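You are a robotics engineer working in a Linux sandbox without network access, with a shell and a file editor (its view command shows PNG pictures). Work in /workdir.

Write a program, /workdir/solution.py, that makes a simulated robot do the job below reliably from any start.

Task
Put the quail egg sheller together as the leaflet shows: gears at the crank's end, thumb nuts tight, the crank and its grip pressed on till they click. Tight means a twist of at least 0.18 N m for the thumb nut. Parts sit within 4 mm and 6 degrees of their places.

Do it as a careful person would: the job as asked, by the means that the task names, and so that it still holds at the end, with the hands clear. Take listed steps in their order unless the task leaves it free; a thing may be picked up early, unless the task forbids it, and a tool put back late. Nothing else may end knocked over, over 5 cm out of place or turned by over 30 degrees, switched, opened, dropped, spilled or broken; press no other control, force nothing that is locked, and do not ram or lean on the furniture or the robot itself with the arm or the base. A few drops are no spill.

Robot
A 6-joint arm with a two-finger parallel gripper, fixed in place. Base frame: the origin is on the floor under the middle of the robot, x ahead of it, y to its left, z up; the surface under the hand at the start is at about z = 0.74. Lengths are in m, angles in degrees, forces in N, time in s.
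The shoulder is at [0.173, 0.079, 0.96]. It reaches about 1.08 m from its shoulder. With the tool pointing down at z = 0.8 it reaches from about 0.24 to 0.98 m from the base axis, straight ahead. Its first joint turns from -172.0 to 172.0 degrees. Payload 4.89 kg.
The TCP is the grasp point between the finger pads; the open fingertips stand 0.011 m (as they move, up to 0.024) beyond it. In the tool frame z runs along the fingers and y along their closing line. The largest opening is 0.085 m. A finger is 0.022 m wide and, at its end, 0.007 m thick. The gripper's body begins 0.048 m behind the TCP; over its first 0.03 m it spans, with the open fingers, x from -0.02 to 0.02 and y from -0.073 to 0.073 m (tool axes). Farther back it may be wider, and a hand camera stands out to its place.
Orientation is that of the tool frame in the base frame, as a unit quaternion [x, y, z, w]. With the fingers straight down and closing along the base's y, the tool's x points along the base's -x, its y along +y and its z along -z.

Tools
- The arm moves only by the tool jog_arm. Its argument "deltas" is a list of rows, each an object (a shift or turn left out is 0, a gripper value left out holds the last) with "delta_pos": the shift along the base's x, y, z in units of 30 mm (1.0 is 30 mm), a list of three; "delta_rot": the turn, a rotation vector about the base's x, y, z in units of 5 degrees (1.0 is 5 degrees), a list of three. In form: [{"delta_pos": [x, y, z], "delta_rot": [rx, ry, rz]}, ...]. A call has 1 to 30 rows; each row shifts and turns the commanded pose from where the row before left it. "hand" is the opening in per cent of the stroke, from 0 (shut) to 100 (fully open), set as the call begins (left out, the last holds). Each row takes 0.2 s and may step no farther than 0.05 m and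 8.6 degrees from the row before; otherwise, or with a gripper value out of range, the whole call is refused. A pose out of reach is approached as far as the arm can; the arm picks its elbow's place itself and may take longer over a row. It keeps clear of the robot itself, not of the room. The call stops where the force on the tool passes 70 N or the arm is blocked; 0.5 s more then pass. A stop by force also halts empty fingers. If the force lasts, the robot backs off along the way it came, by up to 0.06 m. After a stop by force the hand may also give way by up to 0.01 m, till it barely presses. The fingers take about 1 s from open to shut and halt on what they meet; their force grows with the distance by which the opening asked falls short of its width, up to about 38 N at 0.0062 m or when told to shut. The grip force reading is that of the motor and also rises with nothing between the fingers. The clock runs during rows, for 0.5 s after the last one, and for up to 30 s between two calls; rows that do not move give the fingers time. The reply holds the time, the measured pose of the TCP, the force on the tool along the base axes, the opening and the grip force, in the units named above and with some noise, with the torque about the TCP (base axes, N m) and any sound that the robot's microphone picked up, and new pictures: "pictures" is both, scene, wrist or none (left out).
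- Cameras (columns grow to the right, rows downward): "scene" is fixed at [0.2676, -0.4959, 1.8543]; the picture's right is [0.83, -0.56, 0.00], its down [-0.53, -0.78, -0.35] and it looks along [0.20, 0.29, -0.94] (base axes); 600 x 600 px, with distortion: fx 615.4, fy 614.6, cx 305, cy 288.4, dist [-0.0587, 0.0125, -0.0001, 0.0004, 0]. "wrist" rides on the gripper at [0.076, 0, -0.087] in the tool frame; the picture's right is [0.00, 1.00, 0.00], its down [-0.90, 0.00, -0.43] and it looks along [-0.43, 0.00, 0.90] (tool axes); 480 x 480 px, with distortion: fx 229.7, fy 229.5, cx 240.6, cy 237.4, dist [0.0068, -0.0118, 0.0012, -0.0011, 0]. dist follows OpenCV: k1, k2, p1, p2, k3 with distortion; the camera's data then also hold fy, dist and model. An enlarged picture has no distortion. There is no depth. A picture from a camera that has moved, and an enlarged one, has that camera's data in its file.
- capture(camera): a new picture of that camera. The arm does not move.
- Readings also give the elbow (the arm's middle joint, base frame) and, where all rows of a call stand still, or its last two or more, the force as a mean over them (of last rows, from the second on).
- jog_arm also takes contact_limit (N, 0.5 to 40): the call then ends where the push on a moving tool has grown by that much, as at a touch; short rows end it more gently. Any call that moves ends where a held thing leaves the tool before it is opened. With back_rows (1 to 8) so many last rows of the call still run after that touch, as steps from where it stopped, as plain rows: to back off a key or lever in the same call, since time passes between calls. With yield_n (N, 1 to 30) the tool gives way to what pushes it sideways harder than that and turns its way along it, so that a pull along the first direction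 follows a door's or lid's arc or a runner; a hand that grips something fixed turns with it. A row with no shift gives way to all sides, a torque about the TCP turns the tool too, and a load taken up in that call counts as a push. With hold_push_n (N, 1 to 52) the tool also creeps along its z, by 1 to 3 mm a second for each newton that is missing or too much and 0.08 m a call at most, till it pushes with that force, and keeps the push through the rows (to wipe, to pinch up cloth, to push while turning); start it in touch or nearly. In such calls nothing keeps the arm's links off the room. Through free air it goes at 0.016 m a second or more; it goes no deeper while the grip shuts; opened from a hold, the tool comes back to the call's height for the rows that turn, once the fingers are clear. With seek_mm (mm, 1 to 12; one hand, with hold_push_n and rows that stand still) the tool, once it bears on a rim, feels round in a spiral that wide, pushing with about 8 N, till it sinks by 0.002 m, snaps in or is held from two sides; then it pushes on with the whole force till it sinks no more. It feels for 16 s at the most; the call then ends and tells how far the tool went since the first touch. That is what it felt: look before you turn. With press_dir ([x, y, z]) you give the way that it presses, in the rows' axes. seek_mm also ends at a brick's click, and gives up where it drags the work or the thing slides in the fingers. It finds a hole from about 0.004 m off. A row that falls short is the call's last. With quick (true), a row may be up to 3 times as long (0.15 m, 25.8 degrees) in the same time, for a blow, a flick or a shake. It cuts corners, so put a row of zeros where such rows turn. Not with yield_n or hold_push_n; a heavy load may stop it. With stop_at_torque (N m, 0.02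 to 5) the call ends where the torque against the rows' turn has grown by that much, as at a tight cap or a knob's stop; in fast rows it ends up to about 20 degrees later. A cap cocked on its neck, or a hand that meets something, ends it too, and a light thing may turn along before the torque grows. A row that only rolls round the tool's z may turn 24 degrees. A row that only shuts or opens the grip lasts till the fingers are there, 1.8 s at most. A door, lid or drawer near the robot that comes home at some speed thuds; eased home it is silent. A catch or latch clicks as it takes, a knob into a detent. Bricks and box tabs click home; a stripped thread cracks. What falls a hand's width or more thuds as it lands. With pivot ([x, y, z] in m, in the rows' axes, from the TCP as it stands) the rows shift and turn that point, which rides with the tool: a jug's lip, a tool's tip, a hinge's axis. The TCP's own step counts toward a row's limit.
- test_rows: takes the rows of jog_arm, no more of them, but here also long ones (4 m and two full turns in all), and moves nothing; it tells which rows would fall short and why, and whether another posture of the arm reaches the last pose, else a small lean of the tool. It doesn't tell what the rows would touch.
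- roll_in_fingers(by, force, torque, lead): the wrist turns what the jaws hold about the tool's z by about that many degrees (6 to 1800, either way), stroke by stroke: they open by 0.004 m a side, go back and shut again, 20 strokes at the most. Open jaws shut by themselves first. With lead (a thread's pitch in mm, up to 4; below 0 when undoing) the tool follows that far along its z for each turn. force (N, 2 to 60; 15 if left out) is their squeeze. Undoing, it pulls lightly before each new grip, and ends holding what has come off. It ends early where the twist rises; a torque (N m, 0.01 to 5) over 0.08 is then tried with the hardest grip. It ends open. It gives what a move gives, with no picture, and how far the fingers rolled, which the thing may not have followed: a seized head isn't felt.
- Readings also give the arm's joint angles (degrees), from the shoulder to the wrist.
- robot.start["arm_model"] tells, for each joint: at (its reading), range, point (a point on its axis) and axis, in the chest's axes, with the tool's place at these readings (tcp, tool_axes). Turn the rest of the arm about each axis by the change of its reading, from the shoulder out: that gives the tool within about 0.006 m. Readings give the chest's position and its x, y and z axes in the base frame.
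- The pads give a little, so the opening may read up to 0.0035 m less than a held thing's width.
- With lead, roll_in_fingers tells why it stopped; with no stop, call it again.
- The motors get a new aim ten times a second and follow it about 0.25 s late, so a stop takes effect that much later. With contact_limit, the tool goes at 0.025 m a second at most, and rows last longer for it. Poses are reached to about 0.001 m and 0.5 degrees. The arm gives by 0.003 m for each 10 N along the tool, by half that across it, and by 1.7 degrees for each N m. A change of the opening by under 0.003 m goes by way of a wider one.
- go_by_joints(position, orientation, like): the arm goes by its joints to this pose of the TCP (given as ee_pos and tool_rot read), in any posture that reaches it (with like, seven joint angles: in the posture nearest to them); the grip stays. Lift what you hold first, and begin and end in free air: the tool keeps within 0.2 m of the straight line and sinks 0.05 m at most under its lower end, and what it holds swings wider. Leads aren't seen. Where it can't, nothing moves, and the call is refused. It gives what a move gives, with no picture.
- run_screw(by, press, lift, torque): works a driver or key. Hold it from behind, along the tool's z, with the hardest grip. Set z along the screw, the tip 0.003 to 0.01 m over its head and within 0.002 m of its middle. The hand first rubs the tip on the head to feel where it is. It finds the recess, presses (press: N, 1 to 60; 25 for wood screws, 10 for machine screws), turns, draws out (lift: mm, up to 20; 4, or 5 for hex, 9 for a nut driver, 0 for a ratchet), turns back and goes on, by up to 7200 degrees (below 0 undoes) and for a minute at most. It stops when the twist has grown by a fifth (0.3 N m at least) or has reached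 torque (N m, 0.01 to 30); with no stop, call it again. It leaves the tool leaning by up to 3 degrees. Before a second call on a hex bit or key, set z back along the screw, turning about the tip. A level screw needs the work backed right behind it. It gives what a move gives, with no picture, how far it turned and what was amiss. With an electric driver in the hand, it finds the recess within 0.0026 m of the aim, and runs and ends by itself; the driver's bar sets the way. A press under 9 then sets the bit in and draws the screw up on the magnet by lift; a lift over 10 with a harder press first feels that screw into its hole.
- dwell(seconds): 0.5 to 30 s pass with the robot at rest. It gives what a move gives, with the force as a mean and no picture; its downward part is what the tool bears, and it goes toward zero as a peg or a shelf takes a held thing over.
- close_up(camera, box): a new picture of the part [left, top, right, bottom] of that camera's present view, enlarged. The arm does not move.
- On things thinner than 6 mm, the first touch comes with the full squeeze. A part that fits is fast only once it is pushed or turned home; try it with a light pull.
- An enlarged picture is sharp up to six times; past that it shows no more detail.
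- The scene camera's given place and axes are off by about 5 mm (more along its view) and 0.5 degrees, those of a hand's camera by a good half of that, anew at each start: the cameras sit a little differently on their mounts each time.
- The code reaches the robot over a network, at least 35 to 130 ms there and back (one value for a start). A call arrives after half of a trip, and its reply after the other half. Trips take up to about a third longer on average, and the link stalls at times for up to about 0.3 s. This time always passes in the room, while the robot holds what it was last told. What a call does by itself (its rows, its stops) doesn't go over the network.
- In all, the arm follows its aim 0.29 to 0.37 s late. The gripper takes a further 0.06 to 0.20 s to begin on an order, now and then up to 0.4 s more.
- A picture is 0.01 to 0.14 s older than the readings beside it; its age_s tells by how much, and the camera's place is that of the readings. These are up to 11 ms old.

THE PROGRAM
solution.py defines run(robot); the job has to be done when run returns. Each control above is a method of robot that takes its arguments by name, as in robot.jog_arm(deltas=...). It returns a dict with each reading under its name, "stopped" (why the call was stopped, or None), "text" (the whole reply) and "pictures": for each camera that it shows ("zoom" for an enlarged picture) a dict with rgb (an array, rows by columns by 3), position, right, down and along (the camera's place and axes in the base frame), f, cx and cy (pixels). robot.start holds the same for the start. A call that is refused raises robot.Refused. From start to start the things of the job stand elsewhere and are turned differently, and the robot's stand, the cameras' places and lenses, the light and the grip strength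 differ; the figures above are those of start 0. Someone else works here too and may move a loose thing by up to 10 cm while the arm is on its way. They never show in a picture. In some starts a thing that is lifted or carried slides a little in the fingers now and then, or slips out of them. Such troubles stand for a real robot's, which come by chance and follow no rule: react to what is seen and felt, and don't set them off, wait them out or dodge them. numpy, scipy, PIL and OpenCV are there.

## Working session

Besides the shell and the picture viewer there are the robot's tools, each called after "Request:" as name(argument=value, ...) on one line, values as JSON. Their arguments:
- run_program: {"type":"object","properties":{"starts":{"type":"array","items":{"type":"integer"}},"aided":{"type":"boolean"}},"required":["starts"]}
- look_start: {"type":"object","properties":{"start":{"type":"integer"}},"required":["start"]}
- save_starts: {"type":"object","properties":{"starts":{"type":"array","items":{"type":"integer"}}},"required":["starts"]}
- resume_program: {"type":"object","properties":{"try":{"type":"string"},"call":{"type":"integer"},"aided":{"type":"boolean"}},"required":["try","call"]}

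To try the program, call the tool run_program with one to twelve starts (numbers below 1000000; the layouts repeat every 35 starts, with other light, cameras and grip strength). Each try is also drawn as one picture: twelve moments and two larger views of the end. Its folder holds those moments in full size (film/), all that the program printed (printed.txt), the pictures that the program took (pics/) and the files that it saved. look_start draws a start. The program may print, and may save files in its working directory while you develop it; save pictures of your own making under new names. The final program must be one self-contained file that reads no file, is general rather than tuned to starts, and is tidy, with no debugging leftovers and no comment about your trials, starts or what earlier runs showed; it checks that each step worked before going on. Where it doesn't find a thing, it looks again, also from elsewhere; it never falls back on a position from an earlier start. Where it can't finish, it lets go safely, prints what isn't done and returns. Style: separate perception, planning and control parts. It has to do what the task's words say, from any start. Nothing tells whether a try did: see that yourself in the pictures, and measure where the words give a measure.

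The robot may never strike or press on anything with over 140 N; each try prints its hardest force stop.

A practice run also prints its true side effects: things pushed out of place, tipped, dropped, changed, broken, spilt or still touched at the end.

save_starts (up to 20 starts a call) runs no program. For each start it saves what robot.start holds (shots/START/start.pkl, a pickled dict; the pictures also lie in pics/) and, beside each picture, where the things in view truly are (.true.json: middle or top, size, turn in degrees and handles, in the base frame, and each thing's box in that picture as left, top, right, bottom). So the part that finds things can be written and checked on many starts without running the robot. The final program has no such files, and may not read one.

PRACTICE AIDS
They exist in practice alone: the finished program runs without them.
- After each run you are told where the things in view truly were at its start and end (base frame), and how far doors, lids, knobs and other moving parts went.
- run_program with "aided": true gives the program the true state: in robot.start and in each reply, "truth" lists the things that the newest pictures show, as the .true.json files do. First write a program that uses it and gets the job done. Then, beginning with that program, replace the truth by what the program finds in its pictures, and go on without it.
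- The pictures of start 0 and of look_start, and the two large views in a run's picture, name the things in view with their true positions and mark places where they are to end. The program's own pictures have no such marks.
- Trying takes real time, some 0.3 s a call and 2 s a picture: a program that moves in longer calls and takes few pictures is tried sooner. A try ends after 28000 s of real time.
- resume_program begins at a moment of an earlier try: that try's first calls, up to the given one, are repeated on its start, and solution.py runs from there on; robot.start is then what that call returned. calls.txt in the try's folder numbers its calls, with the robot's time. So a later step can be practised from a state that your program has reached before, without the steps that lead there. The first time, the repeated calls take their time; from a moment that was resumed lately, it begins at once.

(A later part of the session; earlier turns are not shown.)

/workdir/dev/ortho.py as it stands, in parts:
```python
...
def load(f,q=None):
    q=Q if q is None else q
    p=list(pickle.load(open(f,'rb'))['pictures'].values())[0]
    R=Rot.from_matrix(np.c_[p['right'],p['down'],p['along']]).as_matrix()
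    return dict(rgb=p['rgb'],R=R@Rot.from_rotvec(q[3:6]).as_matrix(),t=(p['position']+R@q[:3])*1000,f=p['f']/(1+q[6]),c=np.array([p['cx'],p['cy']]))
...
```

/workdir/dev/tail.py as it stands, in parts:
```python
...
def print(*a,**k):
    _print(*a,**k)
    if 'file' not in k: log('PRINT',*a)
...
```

```bash
cd /workdir; cat dev/head.py dev/tail.py dev/lib.py dev/truth.py dev/x0.py; cat tmp/show.py tmp/seg.sh tmp/pl.py tmp/hold.py; df -h /workdir | tail -1; du -sh runs data shots
```

```text
import os; os.environ['OPENBLAS_NUM_THREADS']='1'
_MAXT=1


# ---- development logging ----
import pickle,time,traceback,resource,re
np.set_printoptions(precision=1,suppress=True,linewidth=200); cv2.setNumThreads(1)
_LOG=open('log.txt','w',buffering=1); _S={'clock':0,'call':0,'view':0,'truth':None,'depth':0}
os.makedirs('v',exist_ok=True)
_NAMES={'sheller frame':'frame','rubber roller':'roller','feed spiral':'spiral','shell pan':'pan','side pane':'pane','red sheller cover':'cover','white hopper':'hopper','hopper stopper':'stopper','blue egg catcher':'catcher','worm shaft':'shaft','thumb nut':'nut','crank':'crank','red crank grip':'grip'}
def log(*a): print(f"[{_S['call']} {_S['clock']:.0f}s cpu{time.process_time():.0f}]",*a,file=_LOG)
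_print=print
def print(*a,**k):
    _print(*a,**k)
    if 'file' not in k: log('PRINT',*a)
def _pp(T): return f'{T[:3,3]} r{rotation_vector(T)}'
def _true(th):
    c=[t for t in _S['truth'] or [] if _NAMES.get(t['name'])==th.kind.name]
    if not c: return ''
    t=min(c,key=lambda t:length(np.array(t['centre'])*1000-th.centre)); return f" true-est {np.array(t['centre'])*1000-th.centre} tilt {t.get('tilt')} yaw {t.get('yaw')}"
def _th(t): return f'{t.kind.name} q{t.quality:.2f} c{t.centre} yaw {heading(t.pose[:3,0]):.1f} up{t.pose[2,:3]*57.3}'+_true(t)
def _short(t): return t.replace("the force on the tool changed by as much as was asked; the commanded pose now lies on the row's line, as far along as the tool got",'TOUCH').replace('stopped in row','row')
class _Robot:
    def __init__(s,r): s.r=r; s.start=r.start; s.Refused=r.Refused
    def __getattr__(s,n):
        def f(**k):
            r=getattr(s.r,n)(**k); _S['call']+=1; _S['clock']=r.get('clock',_S['clock'])
            if r.get('truth'): _S['truth']=r['truth']
            if n!='close_up':
                o={a:(round(b,2) if isinstance(b,float) else b) for a,b in k.items() if a!='deltas'}; d=np.sum([x['delta_pos'] for x in k['deltas']],0)*30 if 'deltas' in k else ''
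                extra=[l for l in r['text'].split('\n') if l.split(':')[0] not in r or 'sound' in l]
                log('  .',n[:4],len(k.get('deltas',())),d,o or '','->',np.array(r['ee_pos'])*1000,'F',np.array(r['contact_force']),'T',r['torque'],f"gap {r['finger_gap']*1000:.1f}",_short(' | '.join(extra) or r['stopped'] or '')[:600])
            return r
        return f
def _wrap(cls,name,after=None,before=None):
    f=getattr(cls,name)
    def g(self,*a,**k):
        if before: log(name,before(self,*a,**k))
        try: r=f(self,*a,**k)
        except Trouble as e:
            if after and name in('check','measure_hold','track_sheller'): log(name,'FAILED',after(self,None,*a,**k))
            raise
        if after: log(name,'=>',after(self,r,*a,**k))
        return r
    setattr(cls,name,g)
def _dump(w): return dict(table=w.table,things=[(t.kind.name,t.pose,t.quality,next((n for n,x in w.seated.items() if x is t),None),t is w.held) for t in w.things])
def _saveview(self,v,*a):
    _S['view']+=1; h=_S.get('hand')
    pickle.dump(dict(rgb=cv2.imencode('.jpg',v.rgb[:,:,::-1],[1,95,cv2.IMWRITE_JPEG_SAMPLING_FACTOR,cv2.IMWRITE_JPEG_SAMPLING_FACTOR_444])[1],reported=v.reported,f=v.f,middle=v.middle,screens=[s.astype('f4') for s in v.screens],mount=v.mount.offset,truth=_S['truth'],world=h and _dump(h.world),tool=h and h.arm.pose,hold=h and h.hold,gap=h and h.arm.gap,held_gap=h and h.held_gap,joints=h and h.arm.joints,call=_S['call']),open(f"v/{_S['view']}.pkl",'wb')); return f"view {_S['view']}"
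_wrap(Eye,'take',_saveview)
_wrap(Hand,'__init__',lambda s,r,*a:_S.update(hand=s))
_wrap(Scout,'calibrate',lambda s,r,f,v:f'{r} {_th(f)} table {s.world.table:.1f} mount {_pp(s.hand.eye.mount.offset)}')
_wrap(Scout,'take_stock',lambda s,r,*a:'; '.join(f'{t.kind.name} {t.quality:.2f} {t.centre.round().astype(int)}' for t in s.world.things))
_wrap(Scout,'study',lambda s,r,t,*a,**k:f'{bool(r)} {_th(t)}')
_wrap(Scout,'track_sheller',lambda s,r,sh,v,*a:f'moved {r and round(r,1)} q{sh.quality:.2f} {_th(s.world.frame)}')
def _bh(s,*a): _S['hold']=s.hand.hold.copy(); return ''
def _ah(s,r,*a):
    h=s.world.held; k=h.kind; new=k.nearest_like(inverse(s.arm.pose)@h.pose,_S['hold'])
    return f"{k.name} q{h.quality:.2f} change {apply(new,k.shape.centre)-apply(_S['hold'],k.shape.centre)} r{rotation_vector(new@inverse(_S['hold']))}"+_true(h)
_f=Scout.measure_hold
def _scene(h,pts,name):
    p=h.arm.robot.start['pictures']['scene']; c=Camera(from_axes(p['right'],p['along'],1000*np.array(p['position'])),p['f'],(p['cx'],p['cy']),(600,600),Mount(),())
    px=c.project(pts); side=max(np.ptp(px,axis=0).max()+40,100); o=np.clip((px.min(0)+px.max(0)-side)/2,0,600-side)
    r=h.arm.robot.close_up(camera='scene',box=np.round(np.r_[o,o+side]).tolist())
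    log('scene',_saveview(None,View(r['pictures']['zoom'],Mount(),[apply(h.arm.pose,hand_triangles(h.arm.gap))])),name)
def _mh(s,*a):
    _bh(s); h=s.hand
    if h.world.held.kind.name in('pane','pan','shaft','cover'): _scene(h,apply(h.arm.pose@h.hold,h.world.held.kind.shape.corners),h.world.held.kind.name)
    return _f(s,*a)
_c=Scout.take_stock
def _ts(s,*a): _c(s,*a); _scene(s.hand,np.concatenate([t.points[:50] for t in s.world.things]),'all')
Scout.take_stock=_ts
Scout.measure_hold=_mh
_wrap(Scout,'measure_hold',_ah)
def _pair(s,r,*a,**k): return r and f'width {r[0].grasp.width} gcost {r[0].grasp.cost:.1f} '+' -> '.join(f'{x.tool[:3,3]} lean{lean_and_yaw(x.tool)[0]} yaw {lean_and_yaw(x.tool)[1]:.0f} open {x.opening:.0f} cost {x.cost:.1f}' for x in r)
_wrap(Planner,'to_seat',_pair); _wrap(Planner,'to_free_place',_pair)
_wrap(Fitter,'do',None,lambda s,st:'======== '+st.name)
def _bl(s,st,*a): _S['seat']=s.seat(st); return ''
_wrap(Fitter,'line_up',lambda s,r,st,*a:f"{r} seat change {_pp(inverse(_S['seat'])@s.seat(st))}",_bl)
for _n in('lay','screw','click'): _wrap(Fitter,_n,lambda s,r,st,tool,*a:f'off {s.arm.pose[:3,3]-tool[:3,3]}',lambda s,st,tool,*a:f'seat tool {tool[:3,3]}')
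_wrap(Fitter,'check',lambda s,r,st,t,*a:f'{st.name} q{t.quality:.2f} off {_pp(inverse(s.seat(st))@t.pose)}'+_true(t))
_lg=Fitter.let_go
def _let(s,*a):
    _S['troubles']=_S.get('troubles',0)+1
    if _S['troubles']>_MAXT: raise RuntimeError('dev stop')
    return _lg(s,*a)
Fitter.let_go=_let
_run=run
def run(robot):
    t=time.time()
    try: _run(_Robot(robot))
    except Exception: print(traceback.format_exc()[-900:])
    print(f'cpu {time.process_time():.0f} wall {time.time()-t:.0f} MB {resource.getrusage(0).ru_maxrss//1000}')
import glob,pickle,sys,os,json,time
for _f in sorted(glob.glob('/workdir/src/*.py')): exec(compile(open(_f).read(),_f,'exec'))
np.set_printoptions(precision=2,suppress=True,linewidth=160)
def loadv(f,mount,screens=()):
    v=View(list(pickle.load(open(f,'rb'))['pictures'].values())[0],mount,screens); v.name=os.path.basename(f)[:-4]; return v
def draw(v,items,scale=1.0,crop=None,count=500):
    im=np.ascontiguousarray(v.rgb[:,:,::-1].astype(np.uint8)); o=np.zeros(2); s=scale
    if crop is not None:
        P=v.project(apply(items[0][1],items[0][0].corners)); c=(P.min(0)+P.max(0))/2; h=(P.max(0)-P.min(0)).max()*0.6+4; o=c-h; s=crop/(2*h); size=(crop,crop)
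    else: size=(int(im.shape[1]*s),int(im.shape[0]*s))
    im=cv2.warpAffine(im,np.array([[s,0,-o[0]*s],[0,s,-o[1]*s]]),size,flags=cv2.INTER_CUBIC)
    for k,(sh,T) in enumerate(items):
        for p in (v.project(apply(T,outline(v,sh,T,(),count)[0]))-o)*s:
            x,y=int(round(p[0])),int(round(p[1]))
            if 0<=x<size[0] and 0<=y<size[1]: im[y,x]=(0,255,0)
    im=np.ascontiguousarray(im[::-1,::-1]); cv2.putText(im,getattr(v,'name',''),(3,14),0,0.45,(0,255,255),1)
    return im
def sheet(ims,W=1900,out='/workdir/tmp/m.png'):
    x=y=h=mx=0; C=np.zeros((6000,W,3),np.uint8)
    for im in ims:
        if x+im.shape[1]>W: x=0;y+=h+2;h=0
        C[y:y+im.shape[0],x:x+im.shape[1]]=im; x+=im.shape[1]+2; h=max(h,im.shape[0]); mx=max(mx,x)
    cv2.imwrite(out,C[:y+h,:mx])
def pp(T): return f'{T[:3,3]} yaw {heading(T[:3,0]):.2f} z{T[:3,2]*57.3}'
def fitdims(build,params,free,groups,stages=(1,.5,.3,.3),crease=32,verbose=True,zprior=None):
    """joint fit of shared dims and one pose per group. groups: list of [views,T,doubt6]"""
    params=dict(params); n=len(free); T0=[g[1].copy() for g in groups]
    for sp in stages:
        tri=np.concatenate(build(**params)); sh=Shape(tri,crease=crease)
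        dtri=[(np.concatenate(build(**{**params,k:params[k]+0.01}))-tri)/0.01 for k in free]
        E=np.concatenate([tri[:,[0,1]],tri[:,[1,2]],tri[:,[2,0]]]); dE=[np.concatenate([d[:,[0,1]],d[:,[1,2]],d[:,[2,0]]]) for d in dtri]
        TR=[traces_of(g[0],sh,g[1],(),sp,400) for g in groups]
        for t in sum(TR,[]):
            d=E[:,1]-E[:,0]; s=np.clip(np.einsum('pek,ek->pe',t.points[:,None]-E[:,0],d)/np.maximum((d*d).sum(1),1e-9),0,1)
            e=length(E[:,0]+s[...,None]*d-t.points[:,None]).argmin(1); s=s[np.arange(len(e)),e][:,None]
            t.D=np.array([q[e,0]*(1-s)+q[e,1]*s for q in dE]).reshape(len(free),len(e),3)
        for it in range(10):
            N=n+6*len(groups); H=np.eye(N)*1e-1; gr=np.zeros(N); W=[]
            for k,(g,traces) in enumerate(zip(groups,TR)):
                idx=np.r_[0:n,n+6*k:n+6*k+6]; T=g[1]
                for t in traces:
                    r,w=t.match(T); J=t.slopes(T,T[:3,3])[:,:6]; J=np.c_[np.einsum('fpk,pk->pf',t.D,J[:,:3]@T[:3,:3]),J]; W.append(w); w=w/t.spread**2
                    H[np.ix_(idx,idx)]+=J.T@(J*w[:,None]); gr[idx]+=J.T@(w*r)
                pw=1/np.array(g[2],float)**2; dev=np.r_[T[:3,3]-T0[k][:3,3],rotation_vector(T@inverse(T0[k]))]; H[idx[n:],idx[n:]]+=pw; gr[idx[n:]]-=pw*dev
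            x=np.linalg.solve(H,gr)
            for k,g in enumerate(groups): st=x[n+6*k:]; g[1]=shift(*st[:3])@turn(st[3:6],g[1][:3,3])@g[1]
            for k,dv in zip(free,x): params[k]+=dv
            for t in sum(TR,[]): t.points=t.points+np.einsum('f,fpk->pk',x[:n],t.D)
    if verbose: print('support',np.concatenate(W).mean().round(2),{k:round(float(params[k]),2) for k in free})
    return params
SETS=(35,36,37,38,49,51,52,53,56,58,60,68)
def loadset(s,mount=None,only=None):
    D=pickle.load(open(f'/workdir/data/v{s}.pkl','rb')); mount=mount or Mount(); out={}
    for n,d in D.items():
        if only and not any(o in n for o in only): continue
        p=dict(d['picture']); p['rgb']=cv2.imdecode(p['rgb'],1)
        v=View(p,mount,[apply(d['tool'],hand_triangles(d['gap']))]); v.name=f'{s}:{n}'; v.tool=d['tool']; out[n]=v
    return out
def lv(run,n,mount=None):
    run=glob.glob(f'/workdir/runs/{run}')[0]
    d=pickle.load(open(f'{run}/v/{n}.pkl','rb'))
    if mount is None: mount=Mount(); mount.offset=d['mount']
    R=d['reported']; v=View(dict(rgb=cv2.imdecode(d['rgb'],1)[:,:,::-1].copy(),right=R[:3,0],along=R[:3,2],position=R[:3,3]/1000,f=d['f'],cx=d['middle'][0],cy=d['middle'][1]),mount,[s.astype(float) for s in d['screens']])
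    v.name=f'{run.split("/")[-1][-3:]}:{n}'; v.d=d; return v
def lworld(v):
    w=World(); d=v.d['world']; w.table=d['table']
    for k,pose,q,seat,held in d['things']:
        t=Thing(KINDS[k],pose.copy(),q); w.things.append(t)
        if seat: w.seated[seat]=t
        if held: w.held=t; t.pose=v.d['tool']@v.d['hold']
    return w
NAMES={'sheller frame':'frame','rubber roller':'roller','feed spiral':'spiral','shell pan':'pan','side pane':'pane','red sheller cover':'cover','white hopper':'hopper','hopper stopper':'stopper','blue egg catcher':'catcher','worm shaft':'shaft','thumb nut':'nut','crank':'crank','red crank grip':'grip'}
def truepose(t):
    k=NAMES[t['name']]
    return k,shift(*np.array(t['centre'])*1000)@turn(Z*t['yaw'])@shift(*-SHAPES[k].centre)@shift(0,0,3*(k=='frame'))
def things(s): return json.load(open(f'/workdir/shots/{s%35}/pics/000_scene.true.json'))['things']
def mount_of(s):
    m=Mount(); m.offset=pickle.load(open('/workdir/data/mounts.pk','rb'))[s]; return m
import numpy as np
np.set_printoptions(precision=1,suppress=True)
L=open('log.txt','w',buffering=1)
class R:
    def __init__(s,r): s.r=r; s.last=r.start; s.seen=set(); print('start keys',list(r.start),file=L)
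    def rep(s,n,k,r):
        s.last=r
        std={'clock','ee_pos','tool_rot','contact_force','torque','finger_gap','gripper_force','joint angles','elbow','chest position','chest axes','mean force'}
        print(n,k,f"t{r['clock']:.0f}",np.array(r['ee_pos'])*1000,'F',r.get('mean force',r['contact_force']),'T',r['torque'],f"gap {r['finger_gap']*1000:.1f} j7 {r['joint angles'][-1]}",'|'.join(l for l in r['text'].split('\n') if l.split(':')[0] not in std),{a:b for a,b in r.items() if a not in std|{'text','pictures','truth'} and b},file=L); return r
    def mv(s,d,n=1,rot=(0,0,0),**k): return s.rep('mv',(np.round(d,1).tolist(),n,rot,k),s.r.jog_arm(deltas=[{'delta_pos':(np.array(d)/30/n).tolist(),'delta_rot':(np.array(rot)/5/n).tolist()}]*n,**k))
    def to(s,p,n=1,**k): return s.mv(np.array(p)-s.p,n,**k)
    def roll(s,**k): return s.rep('roll',k,s.r.roll_in_fingers(**k))
    def truth(s,*names):
        r=s.r.capture(camera='wrist'); print('   truth',[(t['name'],t['centre'],t['yaw'],t['tilt']) for t in r.get('truth',[]) if any(n in t['name'] for n in names)],file=L)
    @property
    def p(s): return np.array(s.last['ee_pos'])*1000
# usage: show.py run n n n [-o overlay]
exec(open('/workdir/dev/lib.py').read())
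ims=[]; over='-o' in sys.argv; sc=1.0; run=None
for a in sys.argv[1:]:
    if a=='-o': continue
    if a.startswith('s='): sc=float(a[2:]); continue
    if '_' in a: run=a; continue
    for n in (range(int(a.split('-')[0]),int(a.split('-')[1])+1) if '-' in a else [a]):
        v=lv(run,n); ims.append(draw(v,[(t.kind.shape,t.pose) for t in lworld(v).things if v.contains(v.project(t.points[:50])).any()] if over and v.d['world'] else [],sc))
sheet(ims,1930)
#!/bin/bash
# seg.sh run from-pattern to-pattern [width]
awk -v a="$2" -v b="$3" '$0~a{f=1} f{print} f&&$0~b&&!($0~a){exit}' /workdir/runs/$1/log.txt | grep -v 'take =>\|line_up $' | sed -e 's/ cpu[0-9]*\]/]/; s/  */ /g; s/\[ /[/g; s/ \]/]/g; s/. jog_ //; s/.contact_limit.: /cl/; s/, /,/g' | cut -c1-${4:-200}
import os; os.environ['OPENBLAS_NUM_THREADS']='1'
exec(open('dev/lib.py').read()); exec(open('dev/truth.py').read()); cv2.setNumThreads(1)
np.set_printoptions(precision=0)
for s in map(int,sys.argv[1:]):
    th=things(s); w=World(); W=[Thing(KINDS[truepose(t)[0]],truepose(t)[1]) for t in th]
    w.things=W+[Thing(KINDS['rack'],W[5].pose@shift(-4,-87,-10)),Thing(KINDS['board'],W[11].pose@shift(-98,0,-10))]
    w.things.append(Thing(KINDS['leaflet'],shift(W[11].pose[0,3]+175,-150,740)@turn(Z*-90))); w.seated={'frame':W[0]}
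    P=Planner(Kinematics(pickle.load(open(f'shots/{s%35}/start.pkl','rb'))),w,None)
    for st in leaflet_steps(1 if W[0].pose[0,1]>0 else -1):
        t=sorted(w.loose(st.kind),key=lambda t:t.centre[0])[0]; t0=time.time(); r=P.to_seat(t,st,())
        if len(sys.argv)==2 or not r or r[0].cost+r[1].cost+r[0].grasp.cost>11: print(s,st.name,r and f'w {r[0].grasp.width} g {r[0].grasp.cost:.1f} '+' -> '.join(f'z{x.pose[2,3]-740:.0f} lean {length(lean_and_yaw(x.tool)[0]):.0f} yaw {lean_and_yaw(x.tool)[1]:.0f} open {x.opening:.0f} cost {x.cost:.1f}' for x in r),f'{time.time()-t0:.1f}s',flush=True)
        t.pose=w.seated[st.base].pose@st.seat; w.seated[st.name]=t
import os; os.environ['OPENBLAS_NUM_THREADS']='1'
exec(open('dev/lib.py').read()); exec(open('dev/truth.py').read()); cv2.setNumThreads(1)
import re; np.set_printoptions(precision=1); rng=np.random.default_rng(0)
def holds(pat):
    for f in sorted(glob.glob(f'runs/{pat}/log.txt')):
        run=f.split('/')[1]; first=None
        for l in open(f):
            if 'take =>' in l: n=int(l.split()[-1])
            if 'to_seat' in l: first=None
            if 'measure_hold' in l:
                first=first or n
                if n!=first: yield run,first,n,l.split()[5]
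R={}
for run,n0,n,k in holds('01[12]*'):
    if k not in sys.argv[1:]: continue
    v=lv(run,n); kind=KINDS[k]; tool=v.d['tool']; prior=tool@lv(run,n0).d['hold']; pinch=tool@shift(z=fingertip(v.d['gap'])-6)
    t0=time.time(); a=in_fingers(v,kind,prior,pinch); dt=time.time()-t0
    tr=min((np.array(t['centre'])*1000-a.centre for t in v.d['truth'] if NAMES.get(t['name'])==k),key=length)@tool[:3,:3]
    P=pinch@shift(rng.uniform(-9,9),0,rng.uniform(-9,9))@turn([rng.uniform(-3,3),rng.uniform(-8,8),0])@inverse(pinch)
    b=in_fingers(v,kind,P@prior,pinch)
    R.setdefault(k,[]).append((*tr,*kind.apart(a.pose,prior),*kind.apart(a.pose,b.pose),a.quality*10,dt))
    if length(tr)>2.2 or np.greater(kind.apart(a.pose,prior),(3,3)).any() or np.greater(kind.apart(a.pose,b.pose),(1.5,2)).any(): print(run,n,k,np.array(R[k][-1]),round(b.quality,2))
for k,r in R.items(): print(k,len(r),'mean',np.mean(r,0),'std',np.std(r,0))
/dev/vda        252G  2.6G   79G   4% /
913M	runs
213M	data
87M	shots
```

```bash
cd /workdir; tmp/seg.sh 012_start6 '==== first roller' '==== second roller' 190; tmp/seg.sh 012_start6 '==== first pane' '==== second pane' 190 | sed -n '8,60p'; cat runs/013_start6/log.txt | cut -c1-260 | tail -32
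```

```text
[146 247s] do ======== first roller
[147 250s] 8 [-98.3 260.1 13.2] {'hand': 100.0} -> [658.3 69.8 943.1] F [-0.3 0.3 -0.6] T [0.02,0.02,0.0] gap 85.4 
[149 252s] 7 [-61.1 109.1 25.9] {'hand': 100.0} -> [596.6 179.1 968.8] F [0.2 0. 0.1] T [0.02,0.0,0.01] gap 85.4 
[151 254s] 7 [-66.7 -112.6 16.5] {'hand': 100.0} -> [530.2 67.4 986.2] F [0.5 0.2 0.] T [0.02,-0.01,0.0] gap 85.4 
[152 254s] study => True roller q0.65 c[529.6 113.2 771.4] yaw -88.3 up[-0.3 -4.8 57.1] true-est [-0.6 -1.2 -0.4] tilt 0 yaw -88.0
[152 254s] to_seat => width 22 gcost 0.0 [526.3 113. 790.1] lean[0.6 -10.2 0.] yaw -88 open 40 cost 2.1 -> [633.9 -204.4 806.9] lean[-0. 0. 0.] yaw -6 open 34 cost 1.5
[153 261s] 14 [-11.3 45.2 -154.7] {'hand': 47.06} -> [519. 112. 831.3] F [0.5 0.5 0.] T [-0.05,-0.01,0.0] gap 39.8 
[155 263s] 4 [3.1 0.5 -17.6] {cl5} -> [521.9 112.1 813.3] F [-0.2 -0.1 0.2] T [0.01,-0.03,0.0] gap 39.8 
[156 265s] 10 [4.4 0.6 -23.2] {cl5} -> [525.5 113.4 790.7] F [0.6 0.3 0.] T [0.02,0.03,0.03] gap 39.8 
[157 266s] 1 [0.6 -0.5 -0.4] -> [526.3 112.5 789.7] F [-0.3 -0.5 -0.6] T [-0.05,0.0,0.01] gap 39.8 
[158 267s] 1 [0. 0.2 0.3] -> [527.3 113.4 790.9] F [0.9 -0.4 0.8] T [-0.01,0.02,0.02] gap 39.8 
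[159 268s] 1 [-0.7 -0.5 -0.6] -> [526.1 112.5 789.7] F [0.4 -0.4 -0.1] T [-0.01,0.0,0.0] gap 39.8 
[160 270s] 1 [0. 0. 0.] {'hand': 0.0} -> [526.1 112.5 789.7] F [0. -0.8 -0.3] T [0.0,0.04,0.0] gap 22.2 
[161 272s] 8 [0.2 0.2 28.4] {cl15} -> [525.9 112.7 818.6] F [0.2 -0.1 -0.7] T [0.0,0.02,0.01] gap 22.2 
[162 272s] measure_hold => roller q0.76 change [-0.6 0.7 0.2] r[0. 0.1 -0.2] true-est [-0.9 0.5 -0.1] tilt 0 yaw -88.0
[163 277s] 16 [118.6 -208.3 108.8] -> [643.8 -95.3 928.] F [-0.1 0.2 -1.2] T [0.03,-0.05,0.02] gap 22.2 
[165 279s] 7 [-21.5 -219.2 -0.6] -> [622.8 -314.4 927.7] F [0.1 0.3 -1.5] T [-0.02,0.03,-0.04] gap 22.2 
[166 279s] track_sheller => moved 0.2 q0.64 frame q0.56 c[606.9 -213.8 799.9] yaw -5.6 up[-0. -0. 57.3] true-est [-0.9 -1.2 -2.9] tilt 0 yaw -6.0
[167 281s] 6 [10.6 109.4 -35.9] -> [633.3 -204.2 890.9] F [1. -0.8 -1.3] T [-0.01,0.01,-0.05] gap 22.2 
[168 281s] measure_hold => roller q0.73 change [-0.2 0.2 0.2] r[-0. -0.5 0.1] true-est [-0.1 -0.6 0.2] tilt 10 yaw -5.0
[168 281s] line_up => True seat change [-0. -0. 0.] r[-0. 0. 0.]
[168 281s] lay seat tool [633.3 -205.2 807.]
[169 284s] 7 [-0. -1. -22.4] {cl6} -> [633.6 -205.8 868.4] F [-0.6 -0.7 -0.3] T [0.03,0.0,0.01] gap 22.2 
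[170 287s] 10 [-0.3 0.6 -9.4] {cl4} -> [632.8 -205.2 859.8] F [0.6 -0.8 -1.4] T [0.0,-0.03,0.04] gap 22.2 
[171 288s] 1 [0.5 -0. -0.3] {cl6} -> [633.5 -204.1 859.6] F [-0.2 -0.2 -0.8] T [0.0,0.0,-0.05] gap 22.2 
[172 289s] 1 [-0.2 -0.8 -0.1] {cl6} -> [633.7 -205.9 859.2] F [-0.3 0.5 -0.4] T [0.04,-0.02,0.02] gap 22.2 
[173 290s] 1 [-0.3 0.5 0.2] {cl6} -> [632.9 -205.1 859.8] F [0.2 0.6 -0.6] T [0.0,0.0,-0.01] gap 22.2 
[174 292s] 10 [0.4 -0.1 -9.8] {cl4} -> [633.1 -205.1 849.3] F [-0.1 0.6 -2.] T [0.02,-0.03,0.01] gap 22.2 
[175 295s] 8 [0.2 -0.1 -25.8] {cl6} -> [632.8 -204.6 824.1] F [0.7 -0.2 -1.4] T [-0.02,-0.03,0.01] gap 22.2 
[176 296s] 1 [0.3 -0.5 -0.5] {cl6} -> [633.6 -205.3 823.6] F [0.2 -0.7 -1.2] T [-0.01,-0.04,-0.02] gap 22.2 
[177 296s] 1 [-0.3 0.1 -0.1] {cl6} -> [633.4 -205.4 823.1] F [0.1 -0.1 -1.] T [0.03,0.01,-0.03] gap 22.2 
[178 297s] 1 [-0.1 0.1 0.3] {cl6} -> [633.6 -205.3 823.9] F [-1.2 0.6 -1.1] T [-0.01,0.0,0.0] gap 22.2 
[179 300s] 10 [-0.3 0.1 -9.9] {cl4} -> [632.6 -205.5 813.6] F [0.6 -0.1 -2.3] T [0.0,0.03,-0.02] gap 22.2 
[180 301s] 1 [0.7 0.3 -2.6] {cl4} -> [633.4 -205.1 811.1] F [0.6 0.5 -0.6] T [0.02,-0.03,0.0] gap 22.2 
[181 304s] 7 [-0.1 -0.1 -4.8] {cl4} -> [633.6 -204.9 807.] F [0. 0.2 1.4] T [0.03,0.3,-0.04] gap 22.2 row 7: TOUCH
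[181 304s] lay => off [0.3 0.3 0.]
[182 305s] 1 [0. 0. 0.] {'hand': 40.0} -> [633.5 -204.9 807.1] F [-0.4 -0.5 -0.1] T [0.0,0.02,-0.01] gap 34.7 
[183 307s] 7 [0.1 -0.2 30.] {cl10} -> [633.5 -204.6 837.2] F [-0.8 -0.4 0.] T [0.0,0.02,-0.01] gap 34.7 
[184 310s] 8 [1.2 32.1 168.7] {'hand': 100.0} -> [634.1 -173.3 1005.7] F [-0.3 0.2 -0.5] T [-0.02,0.02,0.01] gap 84.9 
[186 312s] 7 [68.6 -110.9 -24.3] {'hand': 100.0} -> [702.7 -283.8 981.6] F [0.6 0. 0.6] T [0.01,0.0,0.0] gap 84.9 
[188 315s] 7 [61.1 107.3 -18.] {'hand': 100.0} -> [763.9 -176.7 962.6] F [-0.1 0.5 -0.1] T [0.02,0.0,-0.02] gap 84.9 
[189 315s] check => first roller q0.73 off [0.3 -0.2 -0.2] r[-0. 0. 0.] true-est [-0.1 -0.4 0.3] tilt 0 yaw -6.0
[189 315s] do ======== second roller
[280 463s] 4 [-1.2 0.6 -16.7] {cl5} -> [750. 118.5 864.5] F [0. 0.3 0.9] T [0.01,0.0,-0.01] gap 21.3 
[281 464s] 1 [-0.6 0.1 0.2] -> [748.3 118.5 864.8] F [0.3 0.7 -0.2] T [-0.02,-0.01,0.02] gap 21.3 
[282 464s] 1 [0.7 0.1 -0.] -> [748.3 118.5 864.6] F [0.5 -0.3 -0.2] T [-0.01,0.0,0.02] gap 21.3 
[283 466s] 1 [0.7 0.1 0.1] -> [750. 118.4 864.5] F [0.2 -0.1 -0.1] T [-0.02,0.02,0.01] gap 21.3 
[284 468s] 10 [-0.8 0.2 -23.7] {cl5} -> [748.5 118.5 840.8] F [0.9 -0.2 -0.4] T [0.0,0.0,0.01] gap 21.3 
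[285 469s] 1 [0.5 0.1 -0.] -> [749.2 119.2 840.7] F [-0.1 -0.1 -0.5] T [0.02,-0.03,0.04] gap 21.3 
[286 470s] 1 [0. -0.4 0.] -> [749.9 118.4 840.7] F [0.5 -0.3 -0.2] T [0.03,0.03,-0.01] gap 21.3 
[287 471s] 1 [-0.5 0.2 0.] -> [748.4 118.6 840.9] F [0.7 0.6 0.2] T [0.04,0.0,0.0] gap 21.3 
[288 473s] 1 [0. 0. 0.] {'hand': 0.0} -> [748.4 118.6 840.8] F [0.8 0.8 -0.1] T [-0.01,0.01,0.02] gap 3.0 
[289 475s] 7 [0.8 0. 28.] {cl15} -> [749.5 118.1 869.7] F [1.4 -0.1 -0.3] T [-0.03,0.0,0.02] gap 3.0 
[291 475s] scene view 87 pane
[291 475s] measure_hold => pane q0.81 change [-0.3 -0. 0.] r[-0. 0. 0.1] true-est [0.5 0.2 0.4] tilt 1 yaw -88.0
[292 480s] 17 [-112.1 -241.4 118.4] -> [638. -122.1 987.5] F [0.1 0.3 -1.3] T [-0.02,-0.02,-0.04] gap 3.0 
[294 482s] 5 [-16. -160.5 0.6] -> [621.6 -281.5 988.1] F [0.5 0.3 0.] T [-0.01,0.01,0.02] gap 3.0 
[295 482s] track_sheller => moved 0.2 q0.64 frame q0.56 c[607. -214.1 800.] yaw -5.6 up[-0. -0. 57.3] true-est [-1. -0.9 -3.] tilt 0 yaw -6.0
[296 484s] 6 [11.1 108.3 -35.9] -> [633. -174.3 952.2] F [-0.7 0.2 -1.2] T [-0.03,0.02,-0.01] gap 3.0 
[298 484s] scene view 91 pane
[298 484s] measure_hold => pane q0.87 change [0.5 0.7 -0.] r[0. -0. 0.] true-est [-0.1 -0.5 0.9] tilt 0 yaw 174.0
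[298 484s] line_up => True seat change [-0.1 -0. -0.] r[0. 0. -0.]
[298 484s] lay seat tool [633. -173.9 844.9]
[299 486s] 7 [0. 0.4 -23.5] {cl6} -> [632.4 -173.8 928.7] F [-0.5 0. -0.8] T [0.01,0.0,-0.05] gap 3.0 
[300 489s] 10 [0.6 -0.1 -9.5] {cl4} -> [633.3 -173.6 920.6] F [-1.2 -0.7 0.8] T [-0.07,0.1,-0.01] gap 3.0 
[301 494s] 22 [-0.3 -0.3 -65.7] {cl4} -> [633.3 -173.9 853.5] F [-0.1 -0.9 -0.9] T [-0.04,0.0,-0.09] gap 3.0 
[302 496s] 5 [-0.3 -0. -3.3] {cl4} -> [633.4 -173.9 850.2] F [0.7 -0.3 0.2] T [0.02,0.01,-0.01] gap 3.0 
[302 496s] lay => off [0.4 0. 5.3]
[303 497s] 1 [0. 0. 0.] {'hand': 17.65} -> [633.4 -173.9 850.2] F [-0.4 0.5 0.] T [0.0,-0.02,0.01] gap 14.3 
[304 499s] 7 [0.1 0.1 30.] {cl10} -> [633.6 -173.7 880.1] F [0.1 -0.4 0.3] T [0.0,0.02,0.02] gap 14.3 
[305 501s] 5 [2.5 -43.3 123.8] {'hand': 100.0} -> [635.9 -216.8 1004.5] F [0.5 -0.2 -0.1] T [0.01,0.01,0.0] gap 85.2 
[307 504s] 7 [65.8 108.8 -18.1] {'hand': 100.0} -> [701.6 -108.1 987.6] F [-1.1 -0.4 -0.1] T [0.0,-0.03,0.03] gap 85.2 
[309 506s] 7 [59.2 -105.2 -26.1] {'hand': 100.0} -> [761.1 -213.4 960.5] F [0.3 -1.1 -1.2] T [0.03,0.02,0.01] gap 85.2 
[310 506s] check => first pane q0.73 off [0.3 0.4 0.5] r[0. 0.2 0.1] true-est [-0.3 -1. -0.3] tilt 0 yaw 174.0
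[310 506s] do ======== second pane
   truth [('red crank grip', [0.522, -0.547, 0.763], -90.0, 0)]
mv ([0, 0, 0], 1, (0, 0, 0), {'hand': 0}) t1237 [ 522.1 -546.4  782.1] F [-0.09, 0.33, -0.15] T [0.0, 0.02, 0.0] gap 18.2 j7 -55.8 joints allow a turn about the tool's z of: [230.0, -120.0] {"joints allow a turn about the tool's z of": [230.0, -120.0]}
mv ([-0.1, -0.6, 187.9], 6, (0, 0, 0), {}) t1238 [ 521.4 -547.1  970.9] F [-0.3, 0.1, -0.2] T [-0.02, -0.03, -0.01] gap 18.2 j7 -55.8 joints allow a turn about the tool's z of: [230.0, -120.0] {"joints allow a turn about the tool's z of": [230.0, -120.0]}
mv ([244.9, 285.7, -0.9], 10, (0, 0, 0), {}) t1241 [ 766.7 -261.4  969. ] F [0.2, 0.7, -0.4] T [0.02, 0.02, 0.0] gap 18.2 j7 -25.7 joints allow a turn about the tool's z of: [200.0, -150.0] {"joints allow a turn about the tool's z of": [200.0, -150.0]}
mv ([-0.4, 0.0, -43.9], 10, (0, 0, 0), {}) t1244 [ 767.1 -261.5  925.3] F [0.1, 0.4, 0.0] T [0.02, 0.03, 0.0] gap 17.3 j7 -25.7 joints allow a turn about the tool's z of: [200.0, -150.0] {"joints allow a turn about the tool's z of": [200.0, -150.0]}
mv ([-0.8, 0.1, -3.2], 3, (0, 0, 0), {}) t1245 [ 765.8 -261.3  921.9] F [0.4, -0.1, 0.2] T [-0.03, 0.02, -0.02] gap 17.3 j7 -25.7 joints allow a turn about the tool's z of: [200.0, -150.0] {"joints allow a turn about the tool's z of": [200.0, -150.0]}
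   truth [('sheller frame', [0.606, -0.214, 0.797], -5.0, 0), ('crank', [0.749, -0.26, 0.874], -5.0, 1), ('red crank grip', [0.766, -0.262, 0.903], -86.0, 0)]
mv ([0.5, -0.1, -21.8], 22, (0, 0, 0), {'contact_limit': 4}) t1248 [ 766.2 -261.3  917.8] F [0.3, 0.4, -0.1] T [0.01, 0.0, 0.0] gap 17.3 j7 -25.7 joints allow a turn about the tool's z of: [200.0, -150.0]|stopped in row 8: the force on the tool changed by as m
   truth [('sheller frame', [0.606, -0.214, 0.797], -5.0, 0), ('crank', [0.748, -0.26, 0.875], -5.0, 1), ('red crank grip', [0.766, -0.262, 0.899], -86.0, 0)]
mv ([0, 0, 0], 8, (0, 0, 0), {'hold_push_n': 6}) t1250 [ 766.5 -260.9  912.4] F [1.22, -0.14, 4.0] T [0.0, 0.01, 0.03] gap 17.3 j7 -25.7 joints allow a turn about the tool's z of: [200.0, -150.0] {"joints allow a turn about the tool's z of": [200.0, -150.0]}
   truth [('sheller frame', [0.606, -0.214, 0.797], -5.0, 0), ('crank', [0.747, -0.26, 0.875], -5.0, 0), ('red crank grip', [0.766, -0.261, 0.894], -86.0, 0)]
mv ([0, 0, 0], 8, (0, 0, 0), {'hold_push_n': 10}) t1253 [ 766.8 -261.6  903.4] F [1.33, 0.14, 6.5] T [0.06, 0.03, -0.02] gap 17.3 j7 -25.7 joints allow a turn about the tool's z of: [200.0, -150.0]|heard: snap {"joints allow a turn about the tool's z of": [200
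   truth [('sheller frame', [0.606, -0.214, 0.797], -5.0, 0), ('crank', [0.747, -0.26, 0.875], -5.0, 1), ('red crank grip', [0.767, -0.262, 0.885], -86.0, 0)]
mv ([0, 0, 0], 8, (0, 0, 0), {'hold_push_n': 15}) t1255 [ 768.1 -261.7  902.6] F [3.02, 0.27, 13.98] T [0.1, 0.06, -0.03] gap 17.3 j7 -25.7 joints allow a turn about the tool's z of: [200.0, -150.0] {"joints allow a turn about the tool's z of": [200.0, -150.0]
   truth [('sheller frame', [0.606, -0.214, 0.797], -6.0, 0), ('crank', [0.749, -0.26, 0.874], -5.0, 1), ('red crank grip', [0.768, -0.262, 0.884], -85.0, 1)]
mv ([0, 0, 0], 8, (0, 0, 0), {'hold_push_n': 20}) t1258 [ 768.2 -261.4  902.4] F [3.69, 0.16, 19.05] T [0.08, 0.04, -0.04] gap 17.3 j7 -25.7 joints allow a turn about the tool's z of: [200.0, -150.0] {"joints allow a turn about the tool's z of": [200.0, -150.0
   truth [('sheller frame', [0.606, -0.214, 0.797], -6.0, 0), ('crank', [0.749, -0.26, 0.874], -5.0, 1), ('red crank grip', [0.768, -0.262, 0.884], -85.0, 1)]
mv ([0, 0, 0], 8, (0, 0, 0), {'hold_push_n': 25}) t1260 [ 768.4 -261.6  902. ] F [2.66, 0.59, 24.24] T [0.11, -0.02, 0.0] gap 17.3 j7 -25.7 joints allow a turn about the tool's z of: [200.0, -150.0] {"joints allow a turn about the tool's z of": [200.0, -150.0]
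   truth [('sheller frame', [0.606, -0.214, 0.797], -6.0, 0), ('crank', [0.749, -0.26, 0.874], -5.0, 2), ('red crank grip', [0.769, -0.262, 0.884], -85.0, 1)]
mv ([0, 0, 0], 8, (0, 0, 0), {'hold_push_n': 30}) t1262 [ 768.  -261.6  898.6] F [1.98, 1.01, 27.27] T [0.09, -0.01, -0.01] gap 17.3 j7 -25.7 joints allow a turn about the tool's z of: [200.0, -150.0] {"joints allow a turn about the tool's z of": [200.0, -150.
   truth [('sheller frame', [0.606, -0.214, 0.797], -6.0, 0), ('crank', [0.749, -0.26, 0.874], -5.0, 2), ('red crank grip', [0.769, -0.262, 0.884], -81.0, 2)]
mv ([0, 0, 0], 8, (0, 0, 0), {'hold_push_n': 35}) t1265 [ 768.1 -261.8  894.8] F [0.86, 0.93, 32.5] T [0.19, 0.04, -0.04] gap 17.3 j7 -25.7 joints allow a turn about the tool's z of: [200.0, -150.0] {"joints allow a turn about the tool's z of": [200.0, -150.0]
   truth [('sheller frame', [0.606, -0.214, 0.797], -6.0, 0), ('crank', [0.749, -0.26, 0.874], -5.0, 2), ('red crank grip', [0.769, -0.262, 0.884], -79.0, 2)]
mv ([0, 0, 0], 8, (0, 0, 0), {'hold_push_n': 42}) t1267 [ 768.5 -262.4  885.5] F [-0.45, 1.47, 36.53] T [0.18, 0.13, -0.02] gap 17.2 j7 -25.7 joints allow a turn about the tool's z of: [200.0, -150.0] {"joints allow a turn about the tool's z of": [200.0, -150.
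   truth [('sheller frame', [0.606, -0.214, 0.797], -6.0, 0), ('crank', [0.749, -0.26, 0.874], -6.0, 2), ('red crank grip', [0.769, -0.262, 0.884], -79.0, 2)]
mv ([0, 0, 0], 6, (0, 0, 0), {'hold_push_n': 1}) t1270 [ 767.7 -261.8  886.6] F [2.53, -0.08, 8.45] T [-0.04, -0.35, 0.0] gap 17.2 j7 -25.8 joints allow a turn about the tool's z of: [200.0, -150.0] {"joints allow a turn about the tool's z of": [200.0, -150.0]
mv ([0, 0, 4], 4, (0, 0, 0), {'contact_limit': 6}) t1271 [ 766.7 -261.8  888. ] F [2.1, 0.1, -2.0] T [-0.02, -0.36, -0.05] gap 17.2 j7 -25.8 joints allow a turn about the tool's z of: [200.0, -150.0] {"joints allow a turn about the tool's z of": [200.0, -150.0
   truth [('worm shaft', [0.73, -0.258, 0.815], -66.0, 1), ('crank', [0.747, -0.26, 0.876], -6.0, 1), ('red crank grip', [0.767, -0.262, 0.886], -79.0, 1)]
mv ([0, 0, -4], 4, (0, 0, 0), {'contact_limit': 6}) t1273 [ 767.3 -262.1  886.4] F [2.1, 0.6, 1.4] T [0.02, -0.29, 0.0] gap 17.2 j7 -25.8 joints allow a turn about the tool's z of: [200.0, -150.0] {"joints allow a turn about the tool's z of": [200.0, -150.0]}
mv ([0, 0, 0], 1, (0, 0, 0), {'hand': 40}) t1274 [ 766.2 -261.6  885.3] F [0.62, 0.04, 0.33] T [0.01, -0.01, 0.0] gap 34.2 j7 -25.7 joints allow a turn about the tool's z of: [200.0, -150.0] {"joints allow a turn about the tool's z of": [200.0, -150.0]}
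mv ([0, 0, 60], 3, (0, 0, 0), {}) t1276 [ 765.9 -261.6  945.9] F [-0.4, 0.1, -0.7] T [-0.02, 0.01, -0.01] gap 34.2 j7 -25.7 joints allow a turn about the tool's z of: [200.0, -150.0] {"joints allow a turn about the tool's z of": [200.0, -150.0]}
   truth [('sheller frame', [0.606, -0.214, 0.797], -6.0, 0), ('worm shaft', [0.731, -0.258, 0.814], -66.0, 1), ('crank', [0.749, -0.26, 0.874], -6.0, 1), ('red crank grip', [0.768, -0.262, 0.884], -79.0, 1)]
```

```bash
cd /workdir; tmp/seg.sh 012_start6 '==== first nut' '==== second nut' 260 | sed -n '20,60p'; ls runs/012_start6; python - <<'E'
import json
t=json.load(open('shots/17/pics/000_scene.true.json'))
print(t.keys())
for x in t['things']: print({k:v for k,v in x.items() if k!='box'})
E
```

```text
[404 649s] 3 [34.8 -66.5 -20.9] -> [721.8 -185.8 910.6] F [0.2 -0.3 -0.3] T [-0.01,0.0,0.01] gap 26.7 
[405 649s] measure_hold => nut q0.83 change [-0.5 0. 0.2] r[-0. -0.1 0.] true-est [-0.6 -0.7 0.1] tilt 0 yaw 16.0
[405 649s] line_up => True seat change [0.1 0.2 0.] r[0. 0. 0.]
[405 649s] screw seat tool [721. -185.7 869.2]
[406 652s] 6 [-0.8 0.1 -23.9] {cl6} -> [721.2 -186.5 886.1] F [-0.1 0.4 1.2] T [0.03,-0.01,0.01] gap 26.7 
[407 653s] 1 [-0.2 0.6 0.5] -> [721.2 -186.6 886.3] F [-0.1 0.7 -0.6] T [-0.02,0.01,0.01] gap 26.7 
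[408 654s] 1 [-0.2 0.7 0.3] -> [720.6 -186.2 887.6] F [0.5 -0.1 -0.2] T [0.0,-0.01,0.0] gap 26.7 
[409 654s] 1 [0.3 0.4 -0.7] -> [721.4 -185.2 886.1] F [-0.3 0.2 -0.5] T [-0.01,0.01,-0.01] gap 26.7 
[410 658s] 13 [-0.4 -0.5 -9.9] {cl3} -> [721.1 -185.1 875.3] F [-0.5 1.4 -1.5] T [-0.02,0.05,0.01] gap 26.7 row 13: TOUCH
[411 725s] . roll 0 {'by': 1800,'torque': 0.23,'lead': 1.0} -> [721.8 -184.8 874.5] F [0.3 0.3 0.1] T [-0.01,0.0,0.03] gap 40.9 
[412 789s] . roll 0 {'by': 1800,'torque': 0.23,'lead': 1.0} -> [721.8 -184.8 872.9] F [-1.1 0.2 0.6] T [0.0,-0.01,0.02] gap 40.9 
[413 824s] . roll 0 {'by': 1800,'torque': 0.23,'lead': 1.0} -> [721.8 -184.6 872.8] F [-0.4 0. -0.7] T [0.02,0.03,0.02] gap 40.9 the twist at the wrist rose to the torque asked for
[413 824s] screw => off [0.8 1.1 3.6]
[414 826s] 1 [0. 0. 0.] {'hand': 46.35} -> [721.8 -184.6 872.8] F [-0.4 -0.3 0.4] T [0.02,0.0,0.02] gap 39.6 
[415 828s] 6 [-0.6 0.5 30.] {cl10} -> [720.9 -184. 903.6] F [-0.5 0.2 0.4] T [0.0,0.02,-0.03] gap 39.6 
[416 830s] 7 [-9.5 -48.3 117.4] {'hand': 100.0} -> [711.6 -232.5 1020.4] F [0.9 -0.1 1.1] T [0.0,-0.02,0.01] gap 85.1 
[418 832s] 5 [77.1 -27.1 -22.8] {'hand': 100.0} -> [788.6 -259.8 997.2] F [1.1 -0.6 1.2] T [0.01,0.02,0.04] gap 85.1 
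[420 834s] 5 [13.6 78.1 11.9] {'hand': 100.0} -> [802.4 -182.1 1010.4] F [0. 0.3 0.6] T [0.01,-0.01,-0.02] gap 85.1 
[421 834s] check => first nut q0.85 off [-0.1 1.2 0.3] r[1.1 0.1 -0.] true-est [-0.8 -0.8 -0.8] tilt 0 yaw -8.0
[421 834s] do ======== second nut
calls.txt
film
film.png
log.txt
pics
printed.txt
solution.py
v
dict_keys(['time_s', 'things'])
{'name': 'sheller frame', 'centre': [0.618, -0.167, 0.797], 'size': [0.29, 0.124, 0.115], 'yaw': -85.0, 'tilt': 0, 'foot_top_z': [0.74, 0.855]}
{'name': 'rubber roller', 'centre': [0.462, 0.162, 0.771], 'size': [0.208, 0.022, 0.022], 'yaw': -90.0, 'tilt': 0, 'foot_top_z': [0.76, 0.782]}
{'name': 'rubber roller', 'centre': [0.512, 0.162, 0.771], 'size': [0.208, 0.022, 0.022], 'yaw': -90.0, 'tilt': 0, 'foot_top_z': [0.76, 0.782]}
{'name': 'feed spiral', 'centre': [0.566, 0.162, 0.771], 'size': [0.208, 0.033, 0.033], 'yaw': -90.0, 'tilt': 0, 'foot_top_z': [0.754, 0.787]}
{'name': 'shell pan', 'centre': [0.629, 0.162, 0.759], 'size': [0.164, 0.058, 0.018], 'yaw': -90.0, 'tilt': 0, 'foot_top_z': [0.75, 0.768]}
{'name': 'side pane', 'centre': [0.682, 0.162, 0.79], 'size': [0.166, 0.003, 0.08], 'yaw': -90.0, 'tilt': 0, 'foot_top_z': [0.75, 0.83]}
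{'name': 'side pane', 'centre': [0.714, 0.162, 0.79], 'size': [0.166, 0.003, 0.08], 'yaw': -90.0, 'tilt': 0, 'foot_top_z': [0.75, 0.83]}
{'name': 'red sheller cover', 'centre': [0.685, -0.475, 0.762], 'size': [0.223, 0.103, 0.025], 'yaw': -90.0, 'tilt': 0, 'foot_top_z': [0.75, 0.775]}
{'name': 'white hopper', 'centre': [0.582, -0.408, 0.771], 'size': [0.054, 0.054, 0.042], 'yaw': 9.0, 'tilt': 0, 'foot_top_z': [0.75, 0.792]}
{'name': 'hopper stopper', 'centre': [0.436, -0.553, 0.759], 'size': [0.054, 0.054, 0.026], 'yaw': 6.0, 'tilt': 19, 'foot_top_z': [0.737, 0.781]}
{'name': 'blue egg catcher', 'centre': [0.434, -0.257, 0.759], 'size': [0.054, 0.055, 0.038], 'yaw': -9.0, 'tilt': 0, 'foot_top_z': [0.74, 0.778]}
{'name': 'worm shaft', 'centre': [0.6, -0.573, 0.81], 'size': [0.014, 0.014, 0.12], 'yaw': -90.0, 'tilt': 0, 'foot_top_z': [0.75, 0.87]}
{'name': 'thumb nut', 'centre': [0.423, -0.37, 0.748], 'size': [0.028, 0.027, 0.017], 'yaw': 68.0, 'tilt': 0, 'foot_top_z': [0.74, 0.757]}
{'name': 'thumb nut', 'centre': [0.522, -0.456, 0.758], 'size': [0.028, 0.027, 0.017], 'yaw': -100.0, 'tilt': 0, 'foot_top_z': [0.75, 0.767]}
{'name': 'crank', 'centre': [0.518, -0.579, 0.762], 'size': [0.055, 0.021, 0.025], 'yaw': -79.0, 'tilt': 0, 'foot_top_z': [0.75, 0.775]}
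{'name': 'red crank grip', 'centre': [0.425, -0.478, 0.749], 'size': [0.018, 0.018, 0.027], 'yaw': 85.0, 'tilt': 89, 'foot_top_z': [0.737, 0.76]}
```

```bash
cd /workdir; ls data | head -50; ls shots | wc -l; ls shots/2/pics; python tmp/show.py s=0.5 012_start6 2-8; python - <<'E'
import json
for s in range(35):
    t=json.load(open(f'/workdir/shots/{s}/pics/000_scene.true.json'))['things']
    print(s,len(t),'frame',t[0]['centre'][:2],t[0]['yaw'],[(x['name'].split()[-1],x['tilt'],x['foot_top_z'][0]) for x in t if x['tilt']>2 and 'roller' not in x['name'] and 'spiral' not in x['name']])
E
```

```text
m1.pk
mounts.pk
s1a
s1b
s1c
sv0
sv18
sv2
sv28
v35.pkl
v36.pkl
v37.pkl
v38.pkl
v49.pkl
v51.pkl
v52.pkl
v53.pkl
v56.pkl
v58.pkl
v60.pkl
v68.pkl
35
000_scene.json
000_scene.png
000_scene.true.json
000_wrist.json
000_wrist.png
000_wrist.true.json
0 16 frame [0.553, -0.17] -137.0 [('nut', 18, 0.737)]
1 16 frame [0.628, -0.133] -93.0 [('nut', 180, 0.74)]
2 16 frame [0.528, -0.069] -90.0 [('hopper', 20, 0.735), ('nut', 90, 0.734)]
3 16 frame [0.606, -0.129] -12.0 [('nut', 22, 0.736)]
4 16 frame [0.564, -0.111] 89.0 []
5 16 frame [0.594, -0.222] -96.0 [('catcher', 16, 0.737)]
6 16 frame [0.606, -0.215] -6.0 []
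7 16 frame [0.684, -0.23] -91.0 [('nut', 17, 0.737)]
8 16 frame [0.684, -0.074] 15.0 [('catcher', 20, 0.735)]
9 16 frame [0.718, -0.224] -84.0 []
10 16 frame [0.708, -0.113] -88.0 [('catcher', 18, 0.736)]
11 16 frame [0.607, -0.152] -19.0 []
12 16 frame [0.719, -0.071] -98.0 []
13 16 frame [0.669, -0.268] -91.0 []
14 16 frame [0.708, -0.18] -88.0 []
15 16 frame [0.635, -0.274] -79.0 []
16 16 frame [0.687, -0.177] -90.0 [('crank', 12, 0.74)]
17 16 frame [0.618, -0.167] -85.0 [('stopper', 19, 0.737), ('grip', 89, 0.737)]
18 16 frame [0.551, -0.229] -95.0 [('catcher', 17, 0.735)]
19 16 frame [0.55, -0.126] -82.0 [('catcher', 23, 0.734)]
20 16 frame [0.678, -0.226] -87.0 [('grip', 90, 0.739)]
21 16 frame [0.739, -0.184] -92.0 [('hopper', 4, 0.739), ('catcher', 20, 0.737)]
22 16 frame [0.725, -0.118] -87.0 []
23 16 frame [0.521, -0.169] -88.0 [('hopper', 21, 0.734), ('catcher', 18, 0.735)]
24 16 frame [0.513, -0.039] -177.0 []
25 16 frame [0.608, -0.185] 15.0 [('catcher', 24, 0.733), ('nut', 18, 0.736)]
26 16 frame [0.477, -0.037] -26.0 []
27 16 frame [0.628, -0.16] 176.0 []
28 16 frame [0.633, -0.112] -89.0 []
29 16 frame [0.53, -0.172] 16.0 []
30 16 frame [0.693, -0.228] -90.0 []
31 16 frame [0.498, -0.114] -179.0 []
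32 16 frame [0.547, -0.1] 168.0 []
33 16 frame [0.618, -0.163] -91.0 [('nut', 18, 0.736)]
34 16 frame [0.65, -0.213] 89.0 []
```

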